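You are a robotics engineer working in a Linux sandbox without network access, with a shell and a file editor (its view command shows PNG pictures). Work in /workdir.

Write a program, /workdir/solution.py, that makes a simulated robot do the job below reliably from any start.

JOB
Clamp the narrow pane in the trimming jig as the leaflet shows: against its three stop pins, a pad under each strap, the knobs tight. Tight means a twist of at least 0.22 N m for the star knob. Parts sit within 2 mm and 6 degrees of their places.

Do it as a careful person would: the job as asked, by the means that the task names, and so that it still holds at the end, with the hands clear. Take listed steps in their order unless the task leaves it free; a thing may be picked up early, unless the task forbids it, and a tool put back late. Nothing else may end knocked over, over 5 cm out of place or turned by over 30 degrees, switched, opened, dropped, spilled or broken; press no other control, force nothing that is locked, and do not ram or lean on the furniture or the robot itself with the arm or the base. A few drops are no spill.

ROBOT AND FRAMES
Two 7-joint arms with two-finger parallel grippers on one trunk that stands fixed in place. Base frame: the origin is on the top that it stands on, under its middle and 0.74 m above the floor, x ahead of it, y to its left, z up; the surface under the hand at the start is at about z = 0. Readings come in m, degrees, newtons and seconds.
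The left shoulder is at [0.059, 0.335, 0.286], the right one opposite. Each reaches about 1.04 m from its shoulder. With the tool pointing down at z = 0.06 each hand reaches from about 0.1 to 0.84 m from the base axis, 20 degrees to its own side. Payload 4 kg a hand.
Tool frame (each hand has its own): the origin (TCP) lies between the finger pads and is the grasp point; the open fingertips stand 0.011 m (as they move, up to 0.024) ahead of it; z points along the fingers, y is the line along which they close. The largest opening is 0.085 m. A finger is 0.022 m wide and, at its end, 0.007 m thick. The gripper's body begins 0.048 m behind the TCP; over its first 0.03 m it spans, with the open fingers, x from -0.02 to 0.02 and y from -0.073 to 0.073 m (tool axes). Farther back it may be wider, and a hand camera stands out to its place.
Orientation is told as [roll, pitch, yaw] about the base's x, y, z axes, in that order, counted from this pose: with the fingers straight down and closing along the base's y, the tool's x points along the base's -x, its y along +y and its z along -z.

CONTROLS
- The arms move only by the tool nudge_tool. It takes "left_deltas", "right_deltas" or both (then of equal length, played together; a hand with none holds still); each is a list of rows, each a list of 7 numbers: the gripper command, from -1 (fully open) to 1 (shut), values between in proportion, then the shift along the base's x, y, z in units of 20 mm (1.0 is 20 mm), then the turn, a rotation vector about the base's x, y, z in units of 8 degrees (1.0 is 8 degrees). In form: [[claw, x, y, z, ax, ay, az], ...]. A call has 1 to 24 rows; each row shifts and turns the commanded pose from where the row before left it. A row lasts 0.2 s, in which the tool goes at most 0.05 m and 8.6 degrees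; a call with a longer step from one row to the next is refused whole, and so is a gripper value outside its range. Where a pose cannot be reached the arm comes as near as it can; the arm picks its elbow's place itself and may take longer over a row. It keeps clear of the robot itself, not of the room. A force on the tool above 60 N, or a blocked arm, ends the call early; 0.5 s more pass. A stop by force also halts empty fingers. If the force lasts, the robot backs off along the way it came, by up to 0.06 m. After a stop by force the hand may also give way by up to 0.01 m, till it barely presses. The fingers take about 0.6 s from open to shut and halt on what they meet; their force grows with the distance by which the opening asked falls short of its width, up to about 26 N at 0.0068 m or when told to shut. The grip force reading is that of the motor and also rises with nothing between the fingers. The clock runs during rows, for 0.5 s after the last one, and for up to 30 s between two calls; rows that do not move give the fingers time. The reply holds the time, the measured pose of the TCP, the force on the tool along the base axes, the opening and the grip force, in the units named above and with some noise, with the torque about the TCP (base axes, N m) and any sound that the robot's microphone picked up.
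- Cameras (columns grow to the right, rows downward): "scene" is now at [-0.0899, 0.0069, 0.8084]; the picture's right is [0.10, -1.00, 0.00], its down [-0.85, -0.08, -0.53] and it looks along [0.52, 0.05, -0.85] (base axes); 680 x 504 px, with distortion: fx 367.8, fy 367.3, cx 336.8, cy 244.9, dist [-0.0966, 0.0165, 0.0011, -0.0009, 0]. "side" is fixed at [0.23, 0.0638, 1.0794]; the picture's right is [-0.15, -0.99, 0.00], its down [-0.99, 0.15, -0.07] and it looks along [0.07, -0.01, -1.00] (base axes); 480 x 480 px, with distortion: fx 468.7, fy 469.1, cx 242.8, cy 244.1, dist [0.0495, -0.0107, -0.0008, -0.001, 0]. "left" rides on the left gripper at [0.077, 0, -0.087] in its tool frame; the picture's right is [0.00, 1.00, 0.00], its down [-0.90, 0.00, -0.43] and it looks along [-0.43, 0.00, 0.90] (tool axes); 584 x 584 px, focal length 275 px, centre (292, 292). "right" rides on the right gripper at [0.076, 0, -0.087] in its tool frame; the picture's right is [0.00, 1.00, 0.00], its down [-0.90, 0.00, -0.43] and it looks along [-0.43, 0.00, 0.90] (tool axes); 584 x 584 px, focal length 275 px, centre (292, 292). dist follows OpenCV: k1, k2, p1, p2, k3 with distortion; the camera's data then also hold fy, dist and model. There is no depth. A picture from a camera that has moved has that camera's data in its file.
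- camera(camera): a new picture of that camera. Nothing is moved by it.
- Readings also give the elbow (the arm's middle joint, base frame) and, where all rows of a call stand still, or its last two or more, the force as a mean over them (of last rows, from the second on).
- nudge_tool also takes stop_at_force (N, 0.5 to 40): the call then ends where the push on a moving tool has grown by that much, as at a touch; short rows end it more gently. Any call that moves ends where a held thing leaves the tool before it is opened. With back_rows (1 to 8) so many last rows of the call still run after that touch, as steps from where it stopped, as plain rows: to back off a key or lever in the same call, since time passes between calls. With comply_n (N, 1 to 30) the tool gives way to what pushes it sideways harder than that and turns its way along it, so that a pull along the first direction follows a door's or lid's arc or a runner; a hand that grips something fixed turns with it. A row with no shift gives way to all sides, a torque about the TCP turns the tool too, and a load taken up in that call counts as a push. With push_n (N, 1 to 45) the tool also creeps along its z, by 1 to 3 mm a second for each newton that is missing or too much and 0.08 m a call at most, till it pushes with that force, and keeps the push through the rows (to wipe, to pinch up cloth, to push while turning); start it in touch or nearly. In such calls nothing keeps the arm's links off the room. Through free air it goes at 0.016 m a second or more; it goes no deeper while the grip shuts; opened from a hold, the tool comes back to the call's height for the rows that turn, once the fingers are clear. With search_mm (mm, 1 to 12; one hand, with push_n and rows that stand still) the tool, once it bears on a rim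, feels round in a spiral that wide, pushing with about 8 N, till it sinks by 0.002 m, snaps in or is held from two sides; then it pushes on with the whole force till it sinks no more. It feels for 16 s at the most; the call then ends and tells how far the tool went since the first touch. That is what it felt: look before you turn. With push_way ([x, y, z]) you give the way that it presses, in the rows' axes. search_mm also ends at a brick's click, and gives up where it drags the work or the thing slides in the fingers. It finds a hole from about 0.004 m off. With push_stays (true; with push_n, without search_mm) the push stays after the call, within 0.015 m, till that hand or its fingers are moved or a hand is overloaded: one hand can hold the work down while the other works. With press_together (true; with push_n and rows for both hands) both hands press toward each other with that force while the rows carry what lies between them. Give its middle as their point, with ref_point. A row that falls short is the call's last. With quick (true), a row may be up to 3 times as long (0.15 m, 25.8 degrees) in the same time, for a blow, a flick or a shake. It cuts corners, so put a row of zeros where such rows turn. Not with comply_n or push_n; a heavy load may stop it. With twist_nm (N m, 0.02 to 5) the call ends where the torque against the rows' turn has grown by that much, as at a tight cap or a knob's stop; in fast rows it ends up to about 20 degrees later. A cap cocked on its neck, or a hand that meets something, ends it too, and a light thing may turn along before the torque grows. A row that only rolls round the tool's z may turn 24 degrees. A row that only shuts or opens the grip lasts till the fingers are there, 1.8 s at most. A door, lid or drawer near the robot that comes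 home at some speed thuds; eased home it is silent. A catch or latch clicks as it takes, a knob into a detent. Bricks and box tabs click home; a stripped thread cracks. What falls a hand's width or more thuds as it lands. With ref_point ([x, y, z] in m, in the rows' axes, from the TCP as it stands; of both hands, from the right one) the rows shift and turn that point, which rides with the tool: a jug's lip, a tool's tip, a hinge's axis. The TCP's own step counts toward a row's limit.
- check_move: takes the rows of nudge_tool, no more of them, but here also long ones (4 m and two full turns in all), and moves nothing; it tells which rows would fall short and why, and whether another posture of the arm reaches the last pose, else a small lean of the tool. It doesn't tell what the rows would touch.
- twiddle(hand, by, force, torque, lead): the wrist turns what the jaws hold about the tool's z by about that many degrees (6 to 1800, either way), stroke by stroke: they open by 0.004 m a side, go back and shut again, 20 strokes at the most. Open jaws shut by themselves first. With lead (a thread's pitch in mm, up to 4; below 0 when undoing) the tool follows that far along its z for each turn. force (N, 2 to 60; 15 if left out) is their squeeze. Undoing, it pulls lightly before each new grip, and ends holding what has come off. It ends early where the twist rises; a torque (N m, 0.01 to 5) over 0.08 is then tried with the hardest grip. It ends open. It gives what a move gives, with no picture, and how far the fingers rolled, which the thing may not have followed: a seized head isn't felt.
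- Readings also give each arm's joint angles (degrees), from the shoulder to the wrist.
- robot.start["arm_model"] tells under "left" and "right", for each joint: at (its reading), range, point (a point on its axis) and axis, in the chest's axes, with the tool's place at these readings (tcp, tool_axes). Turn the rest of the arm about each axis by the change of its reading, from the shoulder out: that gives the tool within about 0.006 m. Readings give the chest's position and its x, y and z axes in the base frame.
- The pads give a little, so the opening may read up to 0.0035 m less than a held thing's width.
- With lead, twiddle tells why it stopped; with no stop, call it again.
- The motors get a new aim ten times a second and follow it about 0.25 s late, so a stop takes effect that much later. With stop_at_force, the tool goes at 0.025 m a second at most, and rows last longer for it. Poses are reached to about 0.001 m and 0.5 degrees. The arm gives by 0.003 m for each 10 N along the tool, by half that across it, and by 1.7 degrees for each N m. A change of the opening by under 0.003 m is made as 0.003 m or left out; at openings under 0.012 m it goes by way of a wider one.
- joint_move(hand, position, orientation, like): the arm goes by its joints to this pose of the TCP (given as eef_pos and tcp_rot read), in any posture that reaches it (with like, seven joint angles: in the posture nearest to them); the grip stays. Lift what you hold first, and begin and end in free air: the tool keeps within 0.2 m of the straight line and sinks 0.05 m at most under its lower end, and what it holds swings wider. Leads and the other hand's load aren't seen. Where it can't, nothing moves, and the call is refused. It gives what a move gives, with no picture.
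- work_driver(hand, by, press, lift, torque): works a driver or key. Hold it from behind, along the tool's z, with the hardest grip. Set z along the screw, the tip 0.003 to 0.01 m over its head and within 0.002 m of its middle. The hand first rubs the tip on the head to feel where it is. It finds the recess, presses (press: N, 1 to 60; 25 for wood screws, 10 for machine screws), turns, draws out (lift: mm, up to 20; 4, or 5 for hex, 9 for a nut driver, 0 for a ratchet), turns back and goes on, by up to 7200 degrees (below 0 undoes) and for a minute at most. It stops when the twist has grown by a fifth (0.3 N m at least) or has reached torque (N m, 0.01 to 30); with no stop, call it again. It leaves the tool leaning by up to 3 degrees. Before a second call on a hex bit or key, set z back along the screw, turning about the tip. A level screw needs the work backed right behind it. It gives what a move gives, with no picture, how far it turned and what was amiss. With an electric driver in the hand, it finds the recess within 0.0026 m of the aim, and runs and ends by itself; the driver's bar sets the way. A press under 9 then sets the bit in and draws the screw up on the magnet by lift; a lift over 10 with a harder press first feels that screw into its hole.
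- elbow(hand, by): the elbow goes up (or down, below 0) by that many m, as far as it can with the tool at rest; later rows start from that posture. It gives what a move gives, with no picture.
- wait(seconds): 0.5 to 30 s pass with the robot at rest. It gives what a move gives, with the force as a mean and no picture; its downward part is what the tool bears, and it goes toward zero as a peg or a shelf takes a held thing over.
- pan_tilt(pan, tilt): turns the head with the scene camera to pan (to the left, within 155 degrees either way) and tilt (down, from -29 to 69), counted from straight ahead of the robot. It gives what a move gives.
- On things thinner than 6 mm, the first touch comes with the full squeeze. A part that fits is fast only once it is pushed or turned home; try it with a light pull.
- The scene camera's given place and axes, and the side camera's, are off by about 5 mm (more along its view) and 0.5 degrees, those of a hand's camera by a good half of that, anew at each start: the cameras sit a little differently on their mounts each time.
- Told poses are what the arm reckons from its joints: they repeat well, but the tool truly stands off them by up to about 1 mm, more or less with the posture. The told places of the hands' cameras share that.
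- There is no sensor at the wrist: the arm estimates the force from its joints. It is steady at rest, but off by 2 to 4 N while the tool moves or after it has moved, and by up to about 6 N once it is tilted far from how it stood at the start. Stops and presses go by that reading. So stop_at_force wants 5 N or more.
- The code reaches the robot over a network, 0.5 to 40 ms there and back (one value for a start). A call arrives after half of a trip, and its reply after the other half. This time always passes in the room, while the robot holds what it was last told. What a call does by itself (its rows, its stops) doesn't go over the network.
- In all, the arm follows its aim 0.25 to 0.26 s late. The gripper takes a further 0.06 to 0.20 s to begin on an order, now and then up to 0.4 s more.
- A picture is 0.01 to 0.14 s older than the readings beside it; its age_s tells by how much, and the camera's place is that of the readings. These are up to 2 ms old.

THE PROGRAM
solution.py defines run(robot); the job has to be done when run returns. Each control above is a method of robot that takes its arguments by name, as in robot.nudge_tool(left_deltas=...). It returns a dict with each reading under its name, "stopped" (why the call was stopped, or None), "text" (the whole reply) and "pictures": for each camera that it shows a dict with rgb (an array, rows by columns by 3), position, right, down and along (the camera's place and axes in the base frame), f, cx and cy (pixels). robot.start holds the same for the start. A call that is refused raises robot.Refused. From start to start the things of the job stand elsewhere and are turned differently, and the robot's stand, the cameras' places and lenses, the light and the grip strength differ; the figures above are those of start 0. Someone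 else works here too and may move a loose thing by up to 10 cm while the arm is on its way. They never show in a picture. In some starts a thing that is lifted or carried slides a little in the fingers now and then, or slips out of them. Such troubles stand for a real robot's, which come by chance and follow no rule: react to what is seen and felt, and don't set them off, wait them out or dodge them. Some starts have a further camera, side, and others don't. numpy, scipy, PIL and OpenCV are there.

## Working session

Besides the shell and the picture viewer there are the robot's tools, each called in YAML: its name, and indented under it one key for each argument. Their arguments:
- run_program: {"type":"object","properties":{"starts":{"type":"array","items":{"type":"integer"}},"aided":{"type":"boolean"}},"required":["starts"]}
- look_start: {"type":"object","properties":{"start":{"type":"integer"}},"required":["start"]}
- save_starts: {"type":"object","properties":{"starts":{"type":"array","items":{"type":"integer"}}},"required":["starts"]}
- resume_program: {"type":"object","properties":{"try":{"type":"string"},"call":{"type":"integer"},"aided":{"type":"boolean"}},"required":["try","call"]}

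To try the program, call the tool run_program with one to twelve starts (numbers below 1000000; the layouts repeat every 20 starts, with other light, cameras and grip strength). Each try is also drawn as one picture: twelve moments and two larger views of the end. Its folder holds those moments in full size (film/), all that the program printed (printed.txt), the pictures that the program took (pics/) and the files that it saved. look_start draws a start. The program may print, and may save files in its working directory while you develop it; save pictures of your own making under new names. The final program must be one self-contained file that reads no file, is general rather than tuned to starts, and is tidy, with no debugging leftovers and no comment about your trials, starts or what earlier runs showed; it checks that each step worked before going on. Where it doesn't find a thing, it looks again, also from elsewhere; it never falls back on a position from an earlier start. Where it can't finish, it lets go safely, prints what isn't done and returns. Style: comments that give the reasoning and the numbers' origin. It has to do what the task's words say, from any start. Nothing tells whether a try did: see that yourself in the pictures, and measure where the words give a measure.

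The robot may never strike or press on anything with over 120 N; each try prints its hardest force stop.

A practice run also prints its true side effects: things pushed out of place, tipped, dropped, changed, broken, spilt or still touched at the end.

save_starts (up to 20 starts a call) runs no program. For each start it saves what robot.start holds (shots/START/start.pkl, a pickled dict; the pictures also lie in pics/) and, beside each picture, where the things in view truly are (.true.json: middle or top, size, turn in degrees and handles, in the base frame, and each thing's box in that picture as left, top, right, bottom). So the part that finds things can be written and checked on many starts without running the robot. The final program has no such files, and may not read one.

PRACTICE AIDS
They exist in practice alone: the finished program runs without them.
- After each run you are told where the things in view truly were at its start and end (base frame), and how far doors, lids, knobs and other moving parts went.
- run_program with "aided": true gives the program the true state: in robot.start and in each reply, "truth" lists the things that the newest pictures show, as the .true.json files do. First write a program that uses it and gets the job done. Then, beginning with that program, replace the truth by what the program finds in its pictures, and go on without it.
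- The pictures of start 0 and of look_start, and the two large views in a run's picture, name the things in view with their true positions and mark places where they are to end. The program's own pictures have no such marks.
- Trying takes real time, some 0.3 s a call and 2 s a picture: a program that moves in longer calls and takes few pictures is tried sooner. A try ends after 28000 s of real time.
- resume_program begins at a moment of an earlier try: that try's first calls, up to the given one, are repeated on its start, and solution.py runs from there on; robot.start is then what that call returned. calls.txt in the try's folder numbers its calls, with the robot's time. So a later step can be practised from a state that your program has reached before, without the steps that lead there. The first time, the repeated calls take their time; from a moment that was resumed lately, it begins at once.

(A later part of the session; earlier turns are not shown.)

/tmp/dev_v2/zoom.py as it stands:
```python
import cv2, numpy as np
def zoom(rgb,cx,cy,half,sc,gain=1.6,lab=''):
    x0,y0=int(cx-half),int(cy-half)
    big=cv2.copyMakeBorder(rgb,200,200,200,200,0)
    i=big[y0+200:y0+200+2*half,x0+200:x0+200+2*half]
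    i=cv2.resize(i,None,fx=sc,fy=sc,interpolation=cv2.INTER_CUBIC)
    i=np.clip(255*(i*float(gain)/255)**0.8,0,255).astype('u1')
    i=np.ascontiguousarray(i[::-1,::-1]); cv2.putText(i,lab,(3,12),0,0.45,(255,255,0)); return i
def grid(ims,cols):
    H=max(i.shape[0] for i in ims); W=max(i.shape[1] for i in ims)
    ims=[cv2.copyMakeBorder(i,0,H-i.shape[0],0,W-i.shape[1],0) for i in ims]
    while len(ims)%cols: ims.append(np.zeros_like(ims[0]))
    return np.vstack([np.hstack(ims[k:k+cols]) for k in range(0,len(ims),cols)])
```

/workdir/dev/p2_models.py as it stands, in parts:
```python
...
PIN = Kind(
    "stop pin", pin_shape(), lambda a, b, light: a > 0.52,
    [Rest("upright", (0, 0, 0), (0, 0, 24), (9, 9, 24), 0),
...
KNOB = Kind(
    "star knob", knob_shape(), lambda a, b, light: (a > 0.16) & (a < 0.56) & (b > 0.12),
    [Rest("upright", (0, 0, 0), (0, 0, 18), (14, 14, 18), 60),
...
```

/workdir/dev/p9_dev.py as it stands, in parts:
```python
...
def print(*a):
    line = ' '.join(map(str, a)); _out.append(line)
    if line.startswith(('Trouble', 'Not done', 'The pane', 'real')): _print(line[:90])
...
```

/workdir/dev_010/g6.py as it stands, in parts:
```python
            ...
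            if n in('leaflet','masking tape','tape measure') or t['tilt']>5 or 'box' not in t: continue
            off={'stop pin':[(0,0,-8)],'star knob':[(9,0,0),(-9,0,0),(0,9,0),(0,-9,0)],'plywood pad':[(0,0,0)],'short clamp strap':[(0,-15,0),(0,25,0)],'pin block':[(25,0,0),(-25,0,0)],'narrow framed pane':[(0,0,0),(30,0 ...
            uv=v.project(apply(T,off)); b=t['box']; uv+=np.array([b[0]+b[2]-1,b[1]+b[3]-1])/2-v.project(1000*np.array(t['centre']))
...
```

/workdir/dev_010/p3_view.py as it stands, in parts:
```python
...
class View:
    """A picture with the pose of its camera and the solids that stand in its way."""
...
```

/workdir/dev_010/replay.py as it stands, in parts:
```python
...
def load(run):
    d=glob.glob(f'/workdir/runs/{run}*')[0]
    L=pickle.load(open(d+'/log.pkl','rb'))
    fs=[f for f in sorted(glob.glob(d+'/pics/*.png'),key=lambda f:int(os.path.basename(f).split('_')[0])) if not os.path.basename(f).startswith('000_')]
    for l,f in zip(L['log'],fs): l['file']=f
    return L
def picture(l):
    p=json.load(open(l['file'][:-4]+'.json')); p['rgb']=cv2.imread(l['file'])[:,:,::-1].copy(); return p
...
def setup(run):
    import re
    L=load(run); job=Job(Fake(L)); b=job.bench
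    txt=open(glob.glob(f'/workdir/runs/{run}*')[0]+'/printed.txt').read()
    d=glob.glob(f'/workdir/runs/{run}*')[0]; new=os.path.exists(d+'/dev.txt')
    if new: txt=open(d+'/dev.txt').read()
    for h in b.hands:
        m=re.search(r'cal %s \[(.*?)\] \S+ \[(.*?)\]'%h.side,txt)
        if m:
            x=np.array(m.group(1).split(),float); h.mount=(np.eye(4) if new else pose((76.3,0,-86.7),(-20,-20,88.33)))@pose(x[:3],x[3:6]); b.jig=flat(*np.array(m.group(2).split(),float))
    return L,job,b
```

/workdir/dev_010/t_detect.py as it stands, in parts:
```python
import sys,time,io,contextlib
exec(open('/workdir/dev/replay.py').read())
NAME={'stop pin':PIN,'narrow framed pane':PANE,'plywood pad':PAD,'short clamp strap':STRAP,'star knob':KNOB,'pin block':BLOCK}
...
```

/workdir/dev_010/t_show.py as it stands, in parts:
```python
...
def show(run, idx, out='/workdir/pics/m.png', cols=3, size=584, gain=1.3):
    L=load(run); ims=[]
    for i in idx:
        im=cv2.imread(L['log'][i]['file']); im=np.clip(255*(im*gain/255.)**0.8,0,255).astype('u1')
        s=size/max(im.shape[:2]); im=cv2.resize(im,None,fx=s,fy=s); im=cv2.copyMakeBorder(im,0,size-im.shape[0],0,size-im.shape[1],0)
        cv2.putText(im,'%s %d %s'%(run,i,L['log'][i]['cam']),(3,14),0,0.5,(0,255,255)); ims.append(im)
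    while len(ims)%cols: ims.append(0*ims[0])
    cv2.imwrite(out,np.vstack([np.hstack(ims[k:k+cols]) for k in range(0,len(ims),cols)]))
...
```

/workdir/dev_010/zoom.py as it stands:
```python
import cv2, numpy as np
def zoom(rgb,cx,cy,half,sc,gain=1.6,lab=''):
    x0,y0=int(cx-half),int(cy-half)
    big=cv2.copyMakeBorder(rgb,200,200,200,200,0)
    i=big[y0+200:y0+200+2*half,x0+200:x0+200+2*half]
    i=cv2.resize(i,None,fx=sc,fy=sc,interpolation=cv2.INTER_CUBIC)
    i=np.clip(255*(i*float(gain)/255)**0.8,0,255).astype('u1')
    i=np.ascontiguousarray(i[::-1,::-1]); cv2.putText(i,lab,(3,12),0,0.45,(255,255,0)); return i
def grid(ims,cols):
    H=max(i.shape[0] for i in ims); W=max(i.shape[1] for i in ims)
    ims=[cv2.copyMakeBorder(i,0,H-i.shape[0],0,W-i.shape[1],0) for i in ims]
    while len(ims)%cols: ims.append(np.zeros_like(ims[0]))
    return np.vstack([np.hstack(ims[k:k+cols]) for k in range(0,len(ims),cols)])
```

View /workdir/pics/m.png

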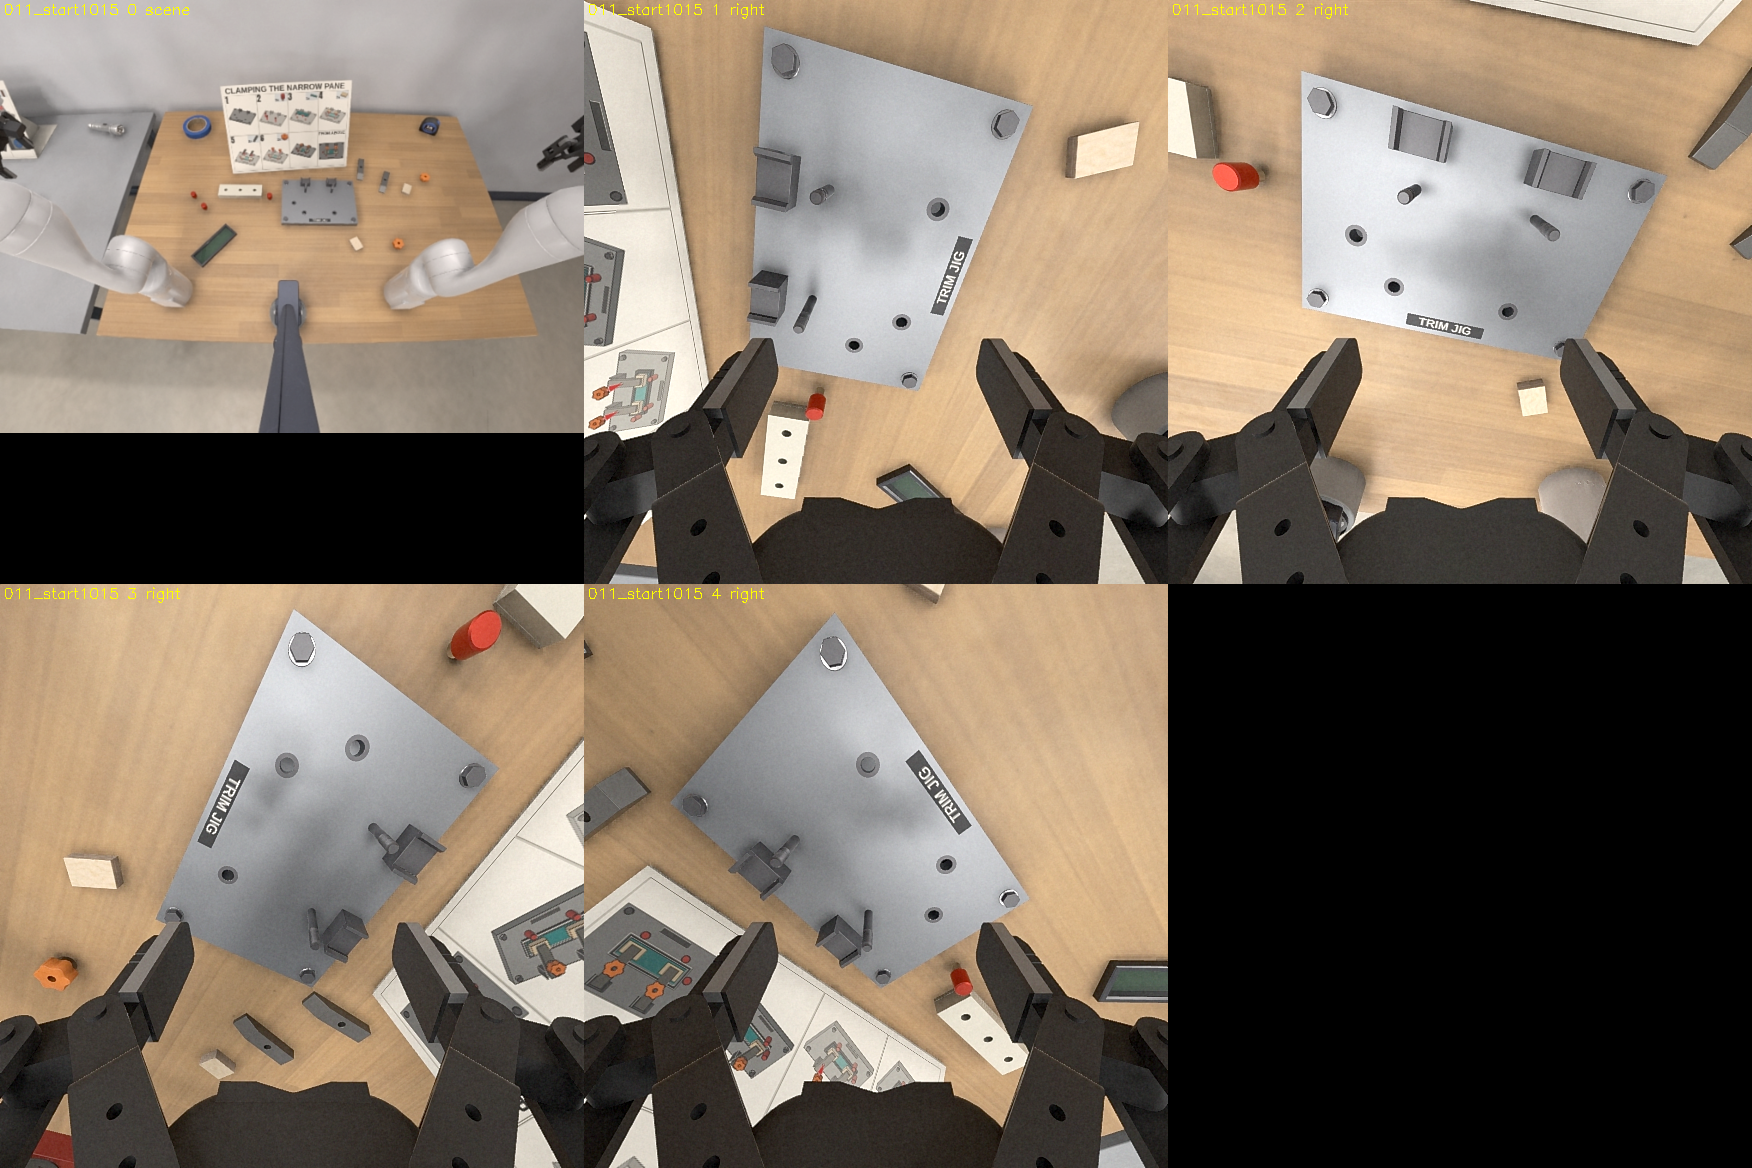

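```bash
cd /workdir; cat > dev/t_drops.py <<'E'
import sys; exec(open('/workdir/dev/replay.py').read())
import re
ims=[]
for d in sorted(glob.glob('/workdir/runs/%s_*'%sys.argv[1])):
    txt=open(d+'/dev.txt').read(); L=load(os.path.basename(d))
    for m in re.finditer(r'Trouble: DROPPED (.*?)\.\n.*?\[pic (\d+)',txt,re.S):
        i=int(m[2]); l=L['log'][i]; p=picture(l); v=View(p)
        name={'stop pin':'stop pin','pane':'narrow framed pane','pad':'plywood pad','strap':'short clamp strap','star knob':'star knob'}[m[1]]
        im=cv2.resize(np.clip(255*(p['rgb'][:440,40:544,::-1]*1.2/255.)**0.8,0,255).astype('u1'),None,fx=0.7,fy=0.7,interpolation=cv2.INTER_AREA)
        cv2.putText(im,'%s %d %s'%(d[-4:],i,m[1]),(3,14),0,0.5,(255,0,0),2); ims.append(im)
print(len(ims)); cv2.imwrite('/workdir/pics/m.png',grid(ims,5))
E
python3 dev/t_drops.py 011; grep -v -E '^\s+(hop|jig|judge|things|\[pic|load)' runs/011_start1002/dev.txt | cut -c1-170 | sed -n '14,75p'
```

```text
24
      two views [-0.09  0.12 -0.14] 0.92 [328.  414.9  -0.1] 0.0
      gripped 18.0 [ 1.6 -0.2 -0.2]
   put stop pin in end stop pin [356.  84.  49.] lean 0 cost 0.9 spare 12
      stopped: stopped (left hand): the held thing left the tool; the commanded pose is now the measured one
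Trouble: the stop pin slipped out of the left hand.
== end stop pin t=123
== end stop pin t=127
   pick stop pin upright [512. 236.  24.] left lean 0 cost 0.0 spare 12 None
      two views [ 0.25 -0.1  -0.07] 0.9 [511.9 236.3  -0.1] 0.0
      gripped 17.7 [ 0.2 -0.9  2. ]
   put stop pin in end stop pin [356.  85.  49.] lean 0 cost 0.7 spare 12
      lowered [0.21 0.19 1.6 ] [ 0.6 -1.1  1.7] False
== left stop pin t=165
   pick stop pin on its side [319. 281.   9.] right lean 0 cost 0.0 spare 12 None
      two views [ 0.03  0.17 -0.14] 0.69 [332.8 260.6   8.9] 125.8
      gripped 18.0 [-1.5  0.1 -1.3]
   put stop pin on the bench [199.   1.  26.] lean 0 cost 0.6 spare 12
      stopped: stopped in row 4 (right hand): the force on the tool changed by as much as was asked; the commanded pose now lies on the row's line, as far along as t
== left stop pin t=229
   pick stop pin upright [425. 184.  24.] right lean 0 cost 0.0 spare 12 None
      two views [-0.22  0.2  -0.37] 0.63 [424.7 184.1  -0.4] 0.0
      gripped 18.0 [ 0.8 -0.4  0. ]
   put stop pin in left stop pin [319.  50.  49.] lean 0 cost 0.6 spare 12
DROP stop pin [391. 141. 127.]
Trouble: DROPPED stop pin.
== left stop pin t=258
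== left stop pin t=262
   pick stop pin on its side [378. 176.   9.] left lean 30 cost 6.4 spare 12 None
      two views [-0.01 -0.21 -0.16] 0.84 [378.8 151.6   8.8] -107.8
      gripped 18.0 [-0.7 -0.1  0.7]
   put stop pin on the bench [300. 219.  29.] lean 60 cost 9.3 spare 12
      REFUSED [300. 219.  88.] [-71.  68. -55. 136.  -5.  25. 121.]
== left stop pin t=328
   pick stop pin upright [300. 199.  24.] right lean 0 cost 0.0 spare 12 None
      two views [ 0.02  0.02 -0.3 ] 0.89 [298.4 199.6  -0.3] 0.0
      gripped 18.0 [-0.3  0.8 -0.4]
   put stop pin in left stop pin [319.  50.  49.] lean 0 cost 0.8 spare 12
      lowered [-0.35  0.44  1.18] [-0.3  0.2 -0.6] False
== right stop pin t=387
   pick stop pin on its side [197.   0.   9.] right lean 0 cost 0.2 spare 12 None
      two views [-0.08  0.07 -0.36] 0.78 [213.4 -17.3   8.6] 128.1
      gripped 17.7 [-0.7  1.1 -2.3]
   put stop pin on the bench [199.   2.  26.] lean 0 cost 0.1 spare 12
== right stop pin t=423
   pick stop pin on its side [197.  -0.   9.] right lean 0 cost 0.2 spare 12 None
      two views [-0.06  0.2  -0.25] 0.77 [213.9 -17.1   8.8] 133.0
      gripped 17.7 [-0.7  0.4 -0.4]
   put stop pin on the bench [198.   2.  27.] lean 0 cost 0.1 spare 12
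== right stop pin t=458
   pick stop pin on its side [198.  -0.   9.] right lean 0 cost 0.2 spare 12 None
      two views [ 0.22  0.17 -0.65] 0.77 [214.4 -17.2   8.4] -45.0
      gripped 17.7 [-1.   2.2 -1. ]
      stopped: stopped in row 6 (right hand): the held thing left the tool; the commanded pose is now the measured one
Trouble: the stop pin slipped out of the right hand.
== right stop pin t=478
== right stop pin t=482
   pick stop pin on its side [203.  12.   9.] right lean 0 cost 0.3 spare 12 None
      two views [ 0.52  0.24 -0.43] 0.71 [216.1  -7.5   8.6] -51.0
      gripped 18.0 [-0.1  0.7 -3. ]
   put stop pin on the bench [198.   1.  27.] lean 0 cost 0.3 spare 12
      stopped: stopped in row 4 (right hand): the force on the tool changed by as much as was asked; the commanded pose now lies on the row's line, as far along as t
== right stop pin t=520
```

View /workdir/pics/m.png

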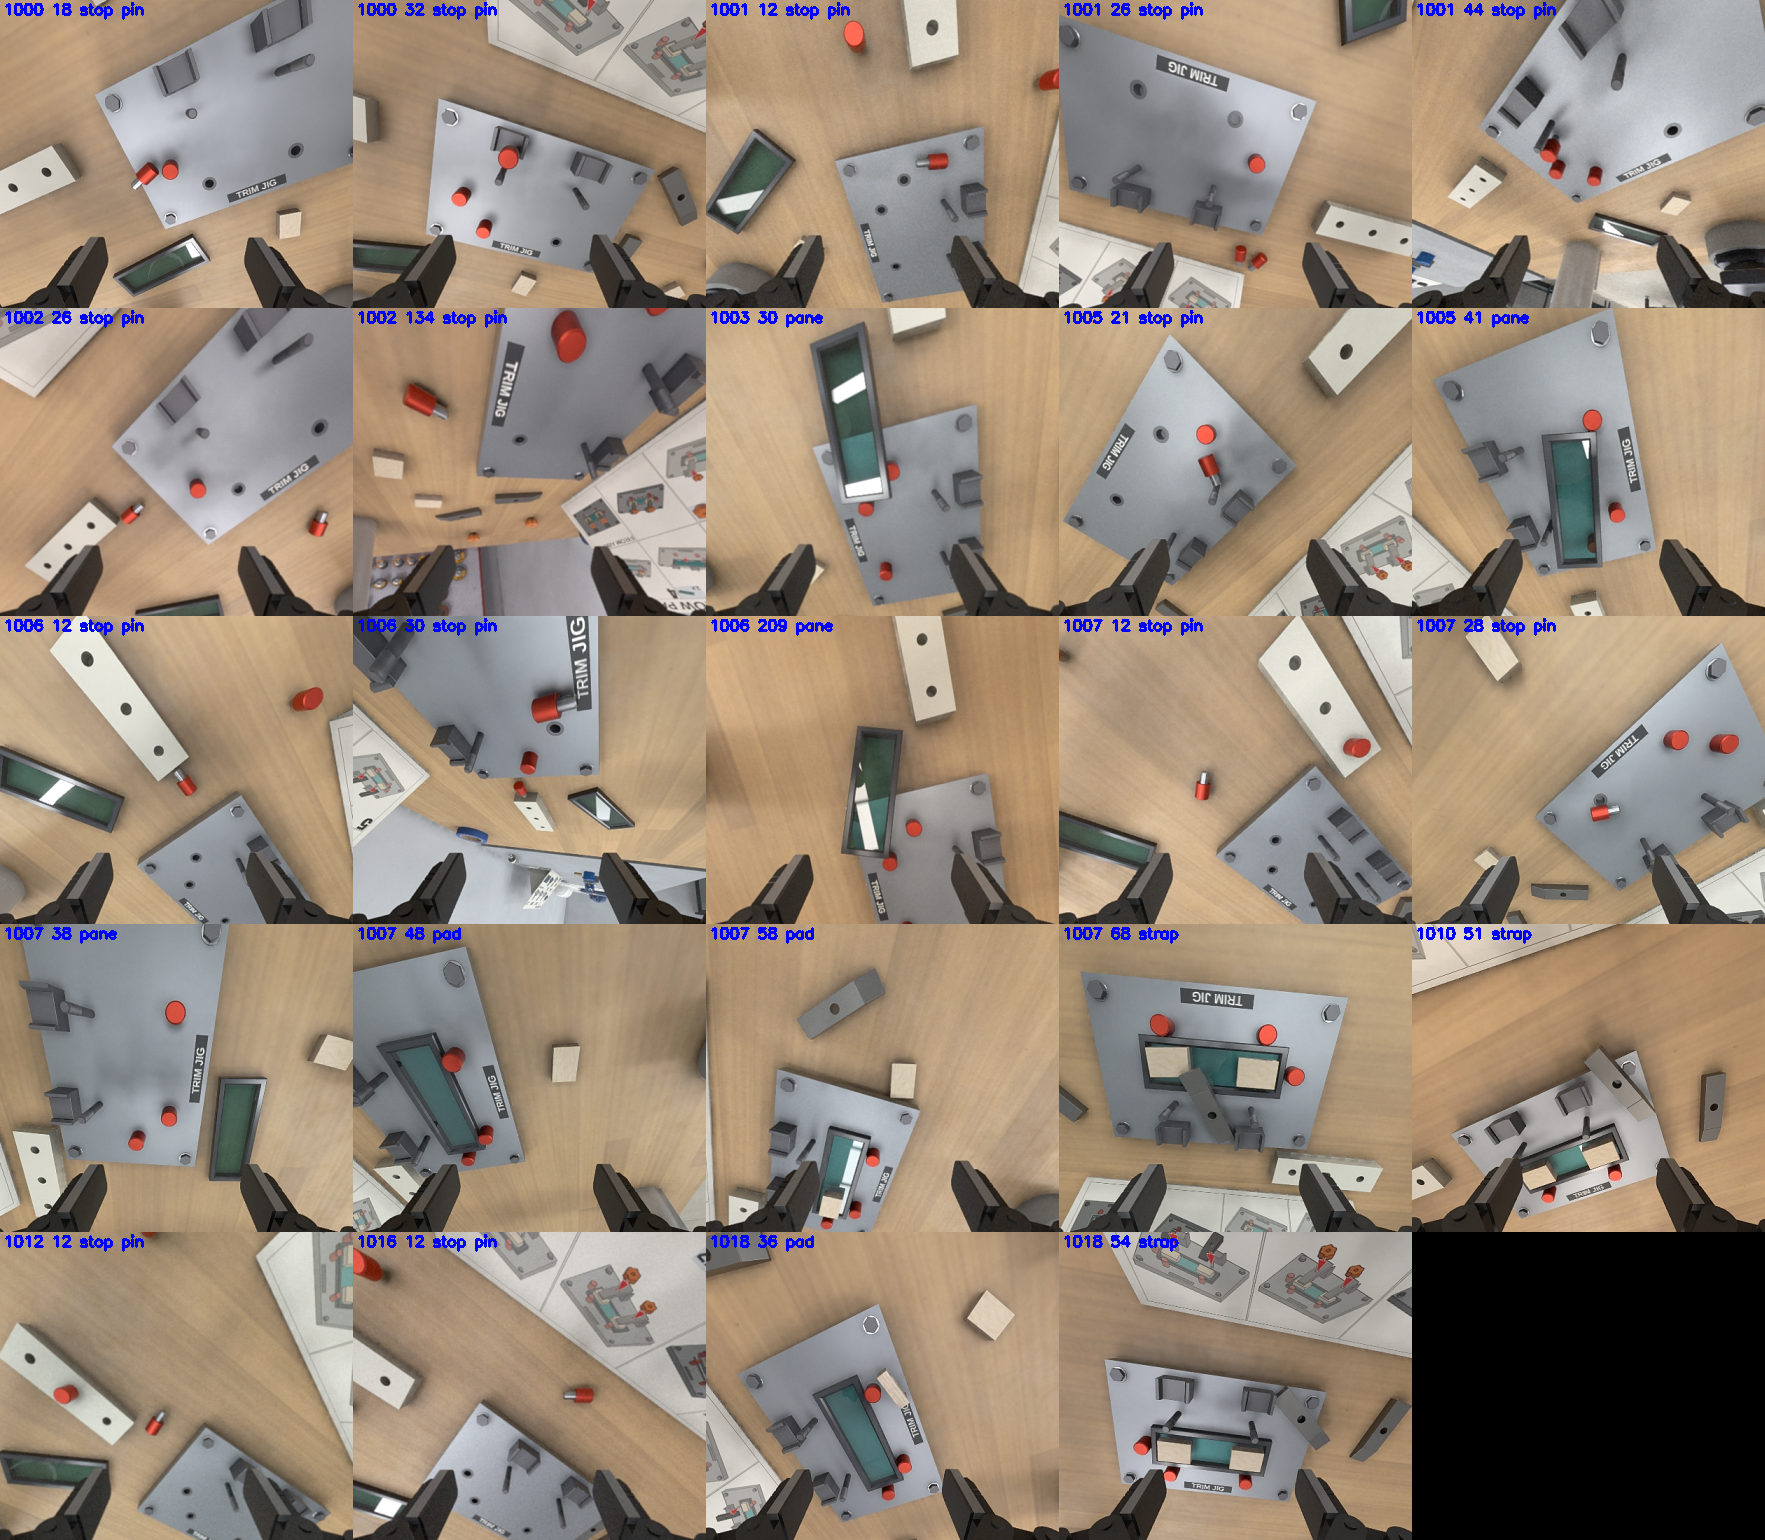

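```bash
cd /workdir; grep -n -v -E '^\s+(hop|jig|load)' runs/011_start1007/dev.txt | sed -e 's/things:.*/things/' | cut -c1-190 | awk '/DROPPED strap/{f=1} f' | head -90; python3 - <<'E'
exec(open('/workdir/dev/replay.py').read())
L=load('011_start1005'); print(L['log'][41]['read']['truth_of'])
E
```

```text
411:Trouble: DROPPED strap.
412:== left strap t=685
413:      [pic 68 call 361]
414:      things
416:      judge end stop pin [-0.1  0.5 -0. ] -30.0 q0.97 off 0.25 
417:      judge left stop pin [-0.4 -0.1 -0. ] -30.0 q0.73 off 0.18 
418:      judge right stop pin [-0.4 -0.2 -0. ] 30.0 q0.84 off 0.22 
419:      judge pane [-0.8 -0.  -0. ] -0.1 q0.84 off 0.17 
420:      judge left pad [ 0.  -0.3  0. ] -179.8 q0.85 off 0.17 
421:      judge right pad [-4.4  0.1  0. ] 4.9 q0.82 off 2.18 NOT GOOD
422:== right pad t=689
424:      [pic 69 call 364]
426:      judge end stop pin [-0.1  0.3 -0. ] -30.0 q0.98 off 0.14 
427:      judge left stop pin [-0.4 -0.2 -0. ] -30.0 q0.89 off 0.21 
428:      judge right stop pin [-0.7 -0.2 -0. ] 30.0 q0.93 off 0.36 
429:      judge pane [-0.7 -0.3 -0. ] -0.2 q0.81 off 0.29 
430:      judge left pad [ 0.1 -0.2  0. ] -179.8 q0.97 off 0.12 
431:      judge right pad [-4.1  0.3  0. ] 4.5 q0.92 off 2.05 NOT GOOD
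433:      [pic 70 call 367]
435:      judge end stop pin [-0.1  0.4 -0. ] -30.0 q0.96 off 0.22 
436:      judge left stop pin [-0.3 -0.2 -0. ] -30.0 q0.98 off 0.17 
437:      judge right stop pin [-0.3 -0.3 -0. ] 30.0 q0.97 off 0.21 
438:      judge pane [-0.7 -0.3 -0. ] -0.0 q0.70 off 0.31 
439:      judge left pad [-0.3 -0.3  0. ] 180.0 q0.94 off 0.22 
440:      judge right pad [-4.5  0.1  0. ] 4.4 q0.82 off 2.24 NOT GOOD
442:      [pic 71 call 370]
444:      judge end stop pin [ 0.  0. -0.] -30.0 q0.98 off 0.03 
445:      judge left stop pin [ 0.  -0.3 -0. ] -30.0 q0.96 off 0.16 
446:      judge right stop pin [-0.4 -0.2 -0. ] 30.0 q0.98 off 0.23 
447:      judge pane [-0.4 -0.  -0. ] -0.2 q0.79 off 0.17 
448:      judge left pad [-0.2 -0.1  0. ] -179.7 q0.92 off 0.10 
449:      judge right pad [-4.4  0.5  0. ] 4.5 q0.86 off 2.21 NOT GOOD
451:      [pic 72 call 373]
453:      judge end stop pin [-0.2  0.5 -0. ] -30.0 q0.97 off 0.24 
454:      judge left stop pin [-0.4 -0.1 -0. ] -30.0 q0.98 off 0.19 
455:      judge right stop pin [-0.3 -0.3 -0. ] 30.0 q0.90 off 0.19 
456:      judge pane [-0.5 -0.1 -0. ] -0.0 q0.80 off 0.22 
457:      judge left pad [-0.2 -0.4  0. ] 180.0 q0.94 off 0.23 
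458:      judge right pad [-4.4  0.1  0. ] 4.5 q0.83 off 2.20 NOT GOOD
459:      things
460:== right pad t=716
461:   pick pad upright [351. -45.  39.] right lean 0 cost 1.1 spare 12 None
463:      [pic 73 call 376]
464:      things
465:      [pic 74 call 379]
466:      two views [ 0.13 -0.44  0.43] 0.79 [350.8 -45.2  27.9] 4.7
467:      gripped 46.1 [0.3 1.  1.5]
468:Trouble: the right hand missed the pad.
469:== right pad t=737
470:      [pic 75 call 389]
471:      things
473:      judge end stop pin [-0.   0.4 -0. ] -30.0 q0.99 off 0.18 
474:      judge left stop pin [-0.2 -0.2 -0. ] -30.0 q0.99 off 0.15 
475:      judge right stop pin [-0.4 -0.2 -0. ] 30.0 q0.98 off 0.25 
476:      judge pane [-0.7 -1.2 -0. ] -0.0 q0.76 off 0.76 
477:      judge left pad [-0.4 -1.1  0. ] -179.9 q0.93 off 0.58 
478:      judge right pad [-4.7 -2.7  0.4] 2.0 q0.96 off 2.72 NOT GOOD
479:== right pad t=743
480:   pick pad upright [350. -48.  39.] right lean 0 cost 0.9 spare 12 None
482:      [pic 76 call 392]
483:      things
484:      [pic 77 call 395]
485:      two views [-0.07 -0.51 -0.34] 0.89 [350.3 -48.1  27.6] 2.0
486:      gripped 46.1 [0.7 0.1 1. ]
487:Trouble: the right hand missed the pad.
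488:== right pad t=761
489:      [pic 78 call 403]
490:      things
492:      judge end stop pin [-0.1  0.4 -0. ] -30.0 q0.99 off 0.20 
493:      judge left stop pin [-0.3 -0.2 -0. ] -30.0 q0.98 off 0.17 
494:      judge right stop pin [-0.4 -0.3 -0. ] 30.0 q0.97 off 0.26 
495:      judge pane [-0.4 -3.9 -0. ] 0.3 q0.75 off 2.11 NOT GOOD
496:      judge left pad [-0.4 -4.1  0. ] -179.9 q0.93 off 2.06 NOT GOOD
497:      judge right pad [-3.9 -6.   0.1] 0.1 q0.94 off 3.58 NOT GOOD
498:== pane t=766
500:      [pic 79 call 406]
502:      judge end stop pin [-0.1  0.4  0. ] -30.0 q0.98 off 0.20 
503:      judge left stop pin [-0.5 -0.1 -0. ] -30.0 q0.90 off 0.25 
504:      judge right stop pin [-0.5 -0.  -0. ] 30.0 q0.93 off 0.24 
505:      judge pane [-0.4 -3.8 -0. ] 0.3 q0.78 off 2.03 NOT GOOD
506:      judge left pad [ 0.1 -4.2  0. ] -179.7 q0.97 off 2.10 NOT GOOD
507:      judge right pad [-3.6 -6.   0.1] 0.0 q0.86 off 3.50 NOT GOOD
509:      [pic 80 call 409]
511:      judge end stop pin [-0.2  0.4  0. ] -30.0 q0.98 off 0.22 
512:      judge left stop pin [-0.4 -0.2 -0. ] -30.0 q0.98 off 0.22 
513:      judge right stop pin [-0.2 -0.3 -0. ] 30.0 q0.93 off 0.18 
514:      judge pane [-0.3 -3.8 -0. ] 0.4 q0.75 off 2.06 NOT GOOD
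515:      judge left pad [-0.4 -4.2  0. ] -179.5 q0.94 off 2.11 NOT GOOD
516:      judge right pad [-3.9 -6.1  0.1] 0.1 q0.87 off 3.61 NOT GOOD
518:      [pic 81 call 412]
[{'name': 'stop pin', 'centre': [0.355, -0.066, 0.023], 'size': [0.018, 0.018, 0.034], 'yaw': 138.0, 'tilt': 0, 'foot_top_z': [0.006, 0.04]}, {'name': 'stop pin', 'centre': [0.319, -0.2, 0.023], 'size': [0.018, 0.018, 0.034], 'yaw': -62.0, 'tilt': 0, 'foot_top_z': [0.006, 0.04]}, {'name': 'stop pin', 'centre': [0.319, -0.1, 0.023], 'size': [0.018, 0.018, 0.034], 'yaw': 42.0, 'tilt': 0, 'foot_top_z': [0.006, 0.04]}, {'name': 'narrow framed pane', 'centre': [0.361, -0.124, 0.037], 'size': [0.15, 0.054, 0.01], 'yaw': 77.0, 'tilt': 9, 'foot_top_z': [0.02, 0.055]}, {'name': 'plywood pad', 'centre': [0.218, -0.347, 0.006], 'size': [0.04, 0.028, 0.012], 'yaw': 155.0, 'tilt': 0, 'foot_top_z': [0.0, 0.012]}, {'name': 'short clamp strap', 'centre': [0.509, -0.349, 0.006], 'size': [0.022, 0.093, 0.012], 'yaw': 80.0, 'tilt': 0, 'foot_top_z': [0.0, 0.012]}, {'name': 'plywood pad', 'centre': [0.364, -0.476, 0.006], 'size': [0.04, 0.028, 0.012], 'yaw': -162.0, 'tilt': 0, 'foot_top_z': [0.0, 0.012]}, {'name': 'short clamp strap', 'centre': [0.443, -0.42, 0.006], 'size': [0.022, 0.093, 0.012], 'yaw': -80.0, 'tilt': 0, 'foot_top_z': [0.0, 0.012]}, {'name': 'star knob', 'centre': [0.199, -0.577, 0.011], 'size': [0.034, 0.034, 0.022], 'yaw': -34.0, 'tilt': 0, 'foot_top_z': [0.0, 0.022]}, {'name': 'star knob', 'centre': [0.421, -0.552, 0.011], 'size': [0.034, 0.034, 0.022], 'yaw': 4.0, 'tilt': 0, 'foot_top_z': [0.0, 0.022]}, {'name': 'pin block', 'centre': [0.405, 0.12, 0.01], 'size': [0.15, 0.044, 0.02], 'yaw': -90.0, 'tilt': 0, 'foot_top_z': [0.0, 0.02]}, {'name': 'leaflet', 'centre': [0.659, -0.066, 0.133], 'size': [0.42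, 0.193, 0.265], 'yaw': -79.0, 'tilt': 0, 'foot_top_z': [0.0, 0.265]}]
```

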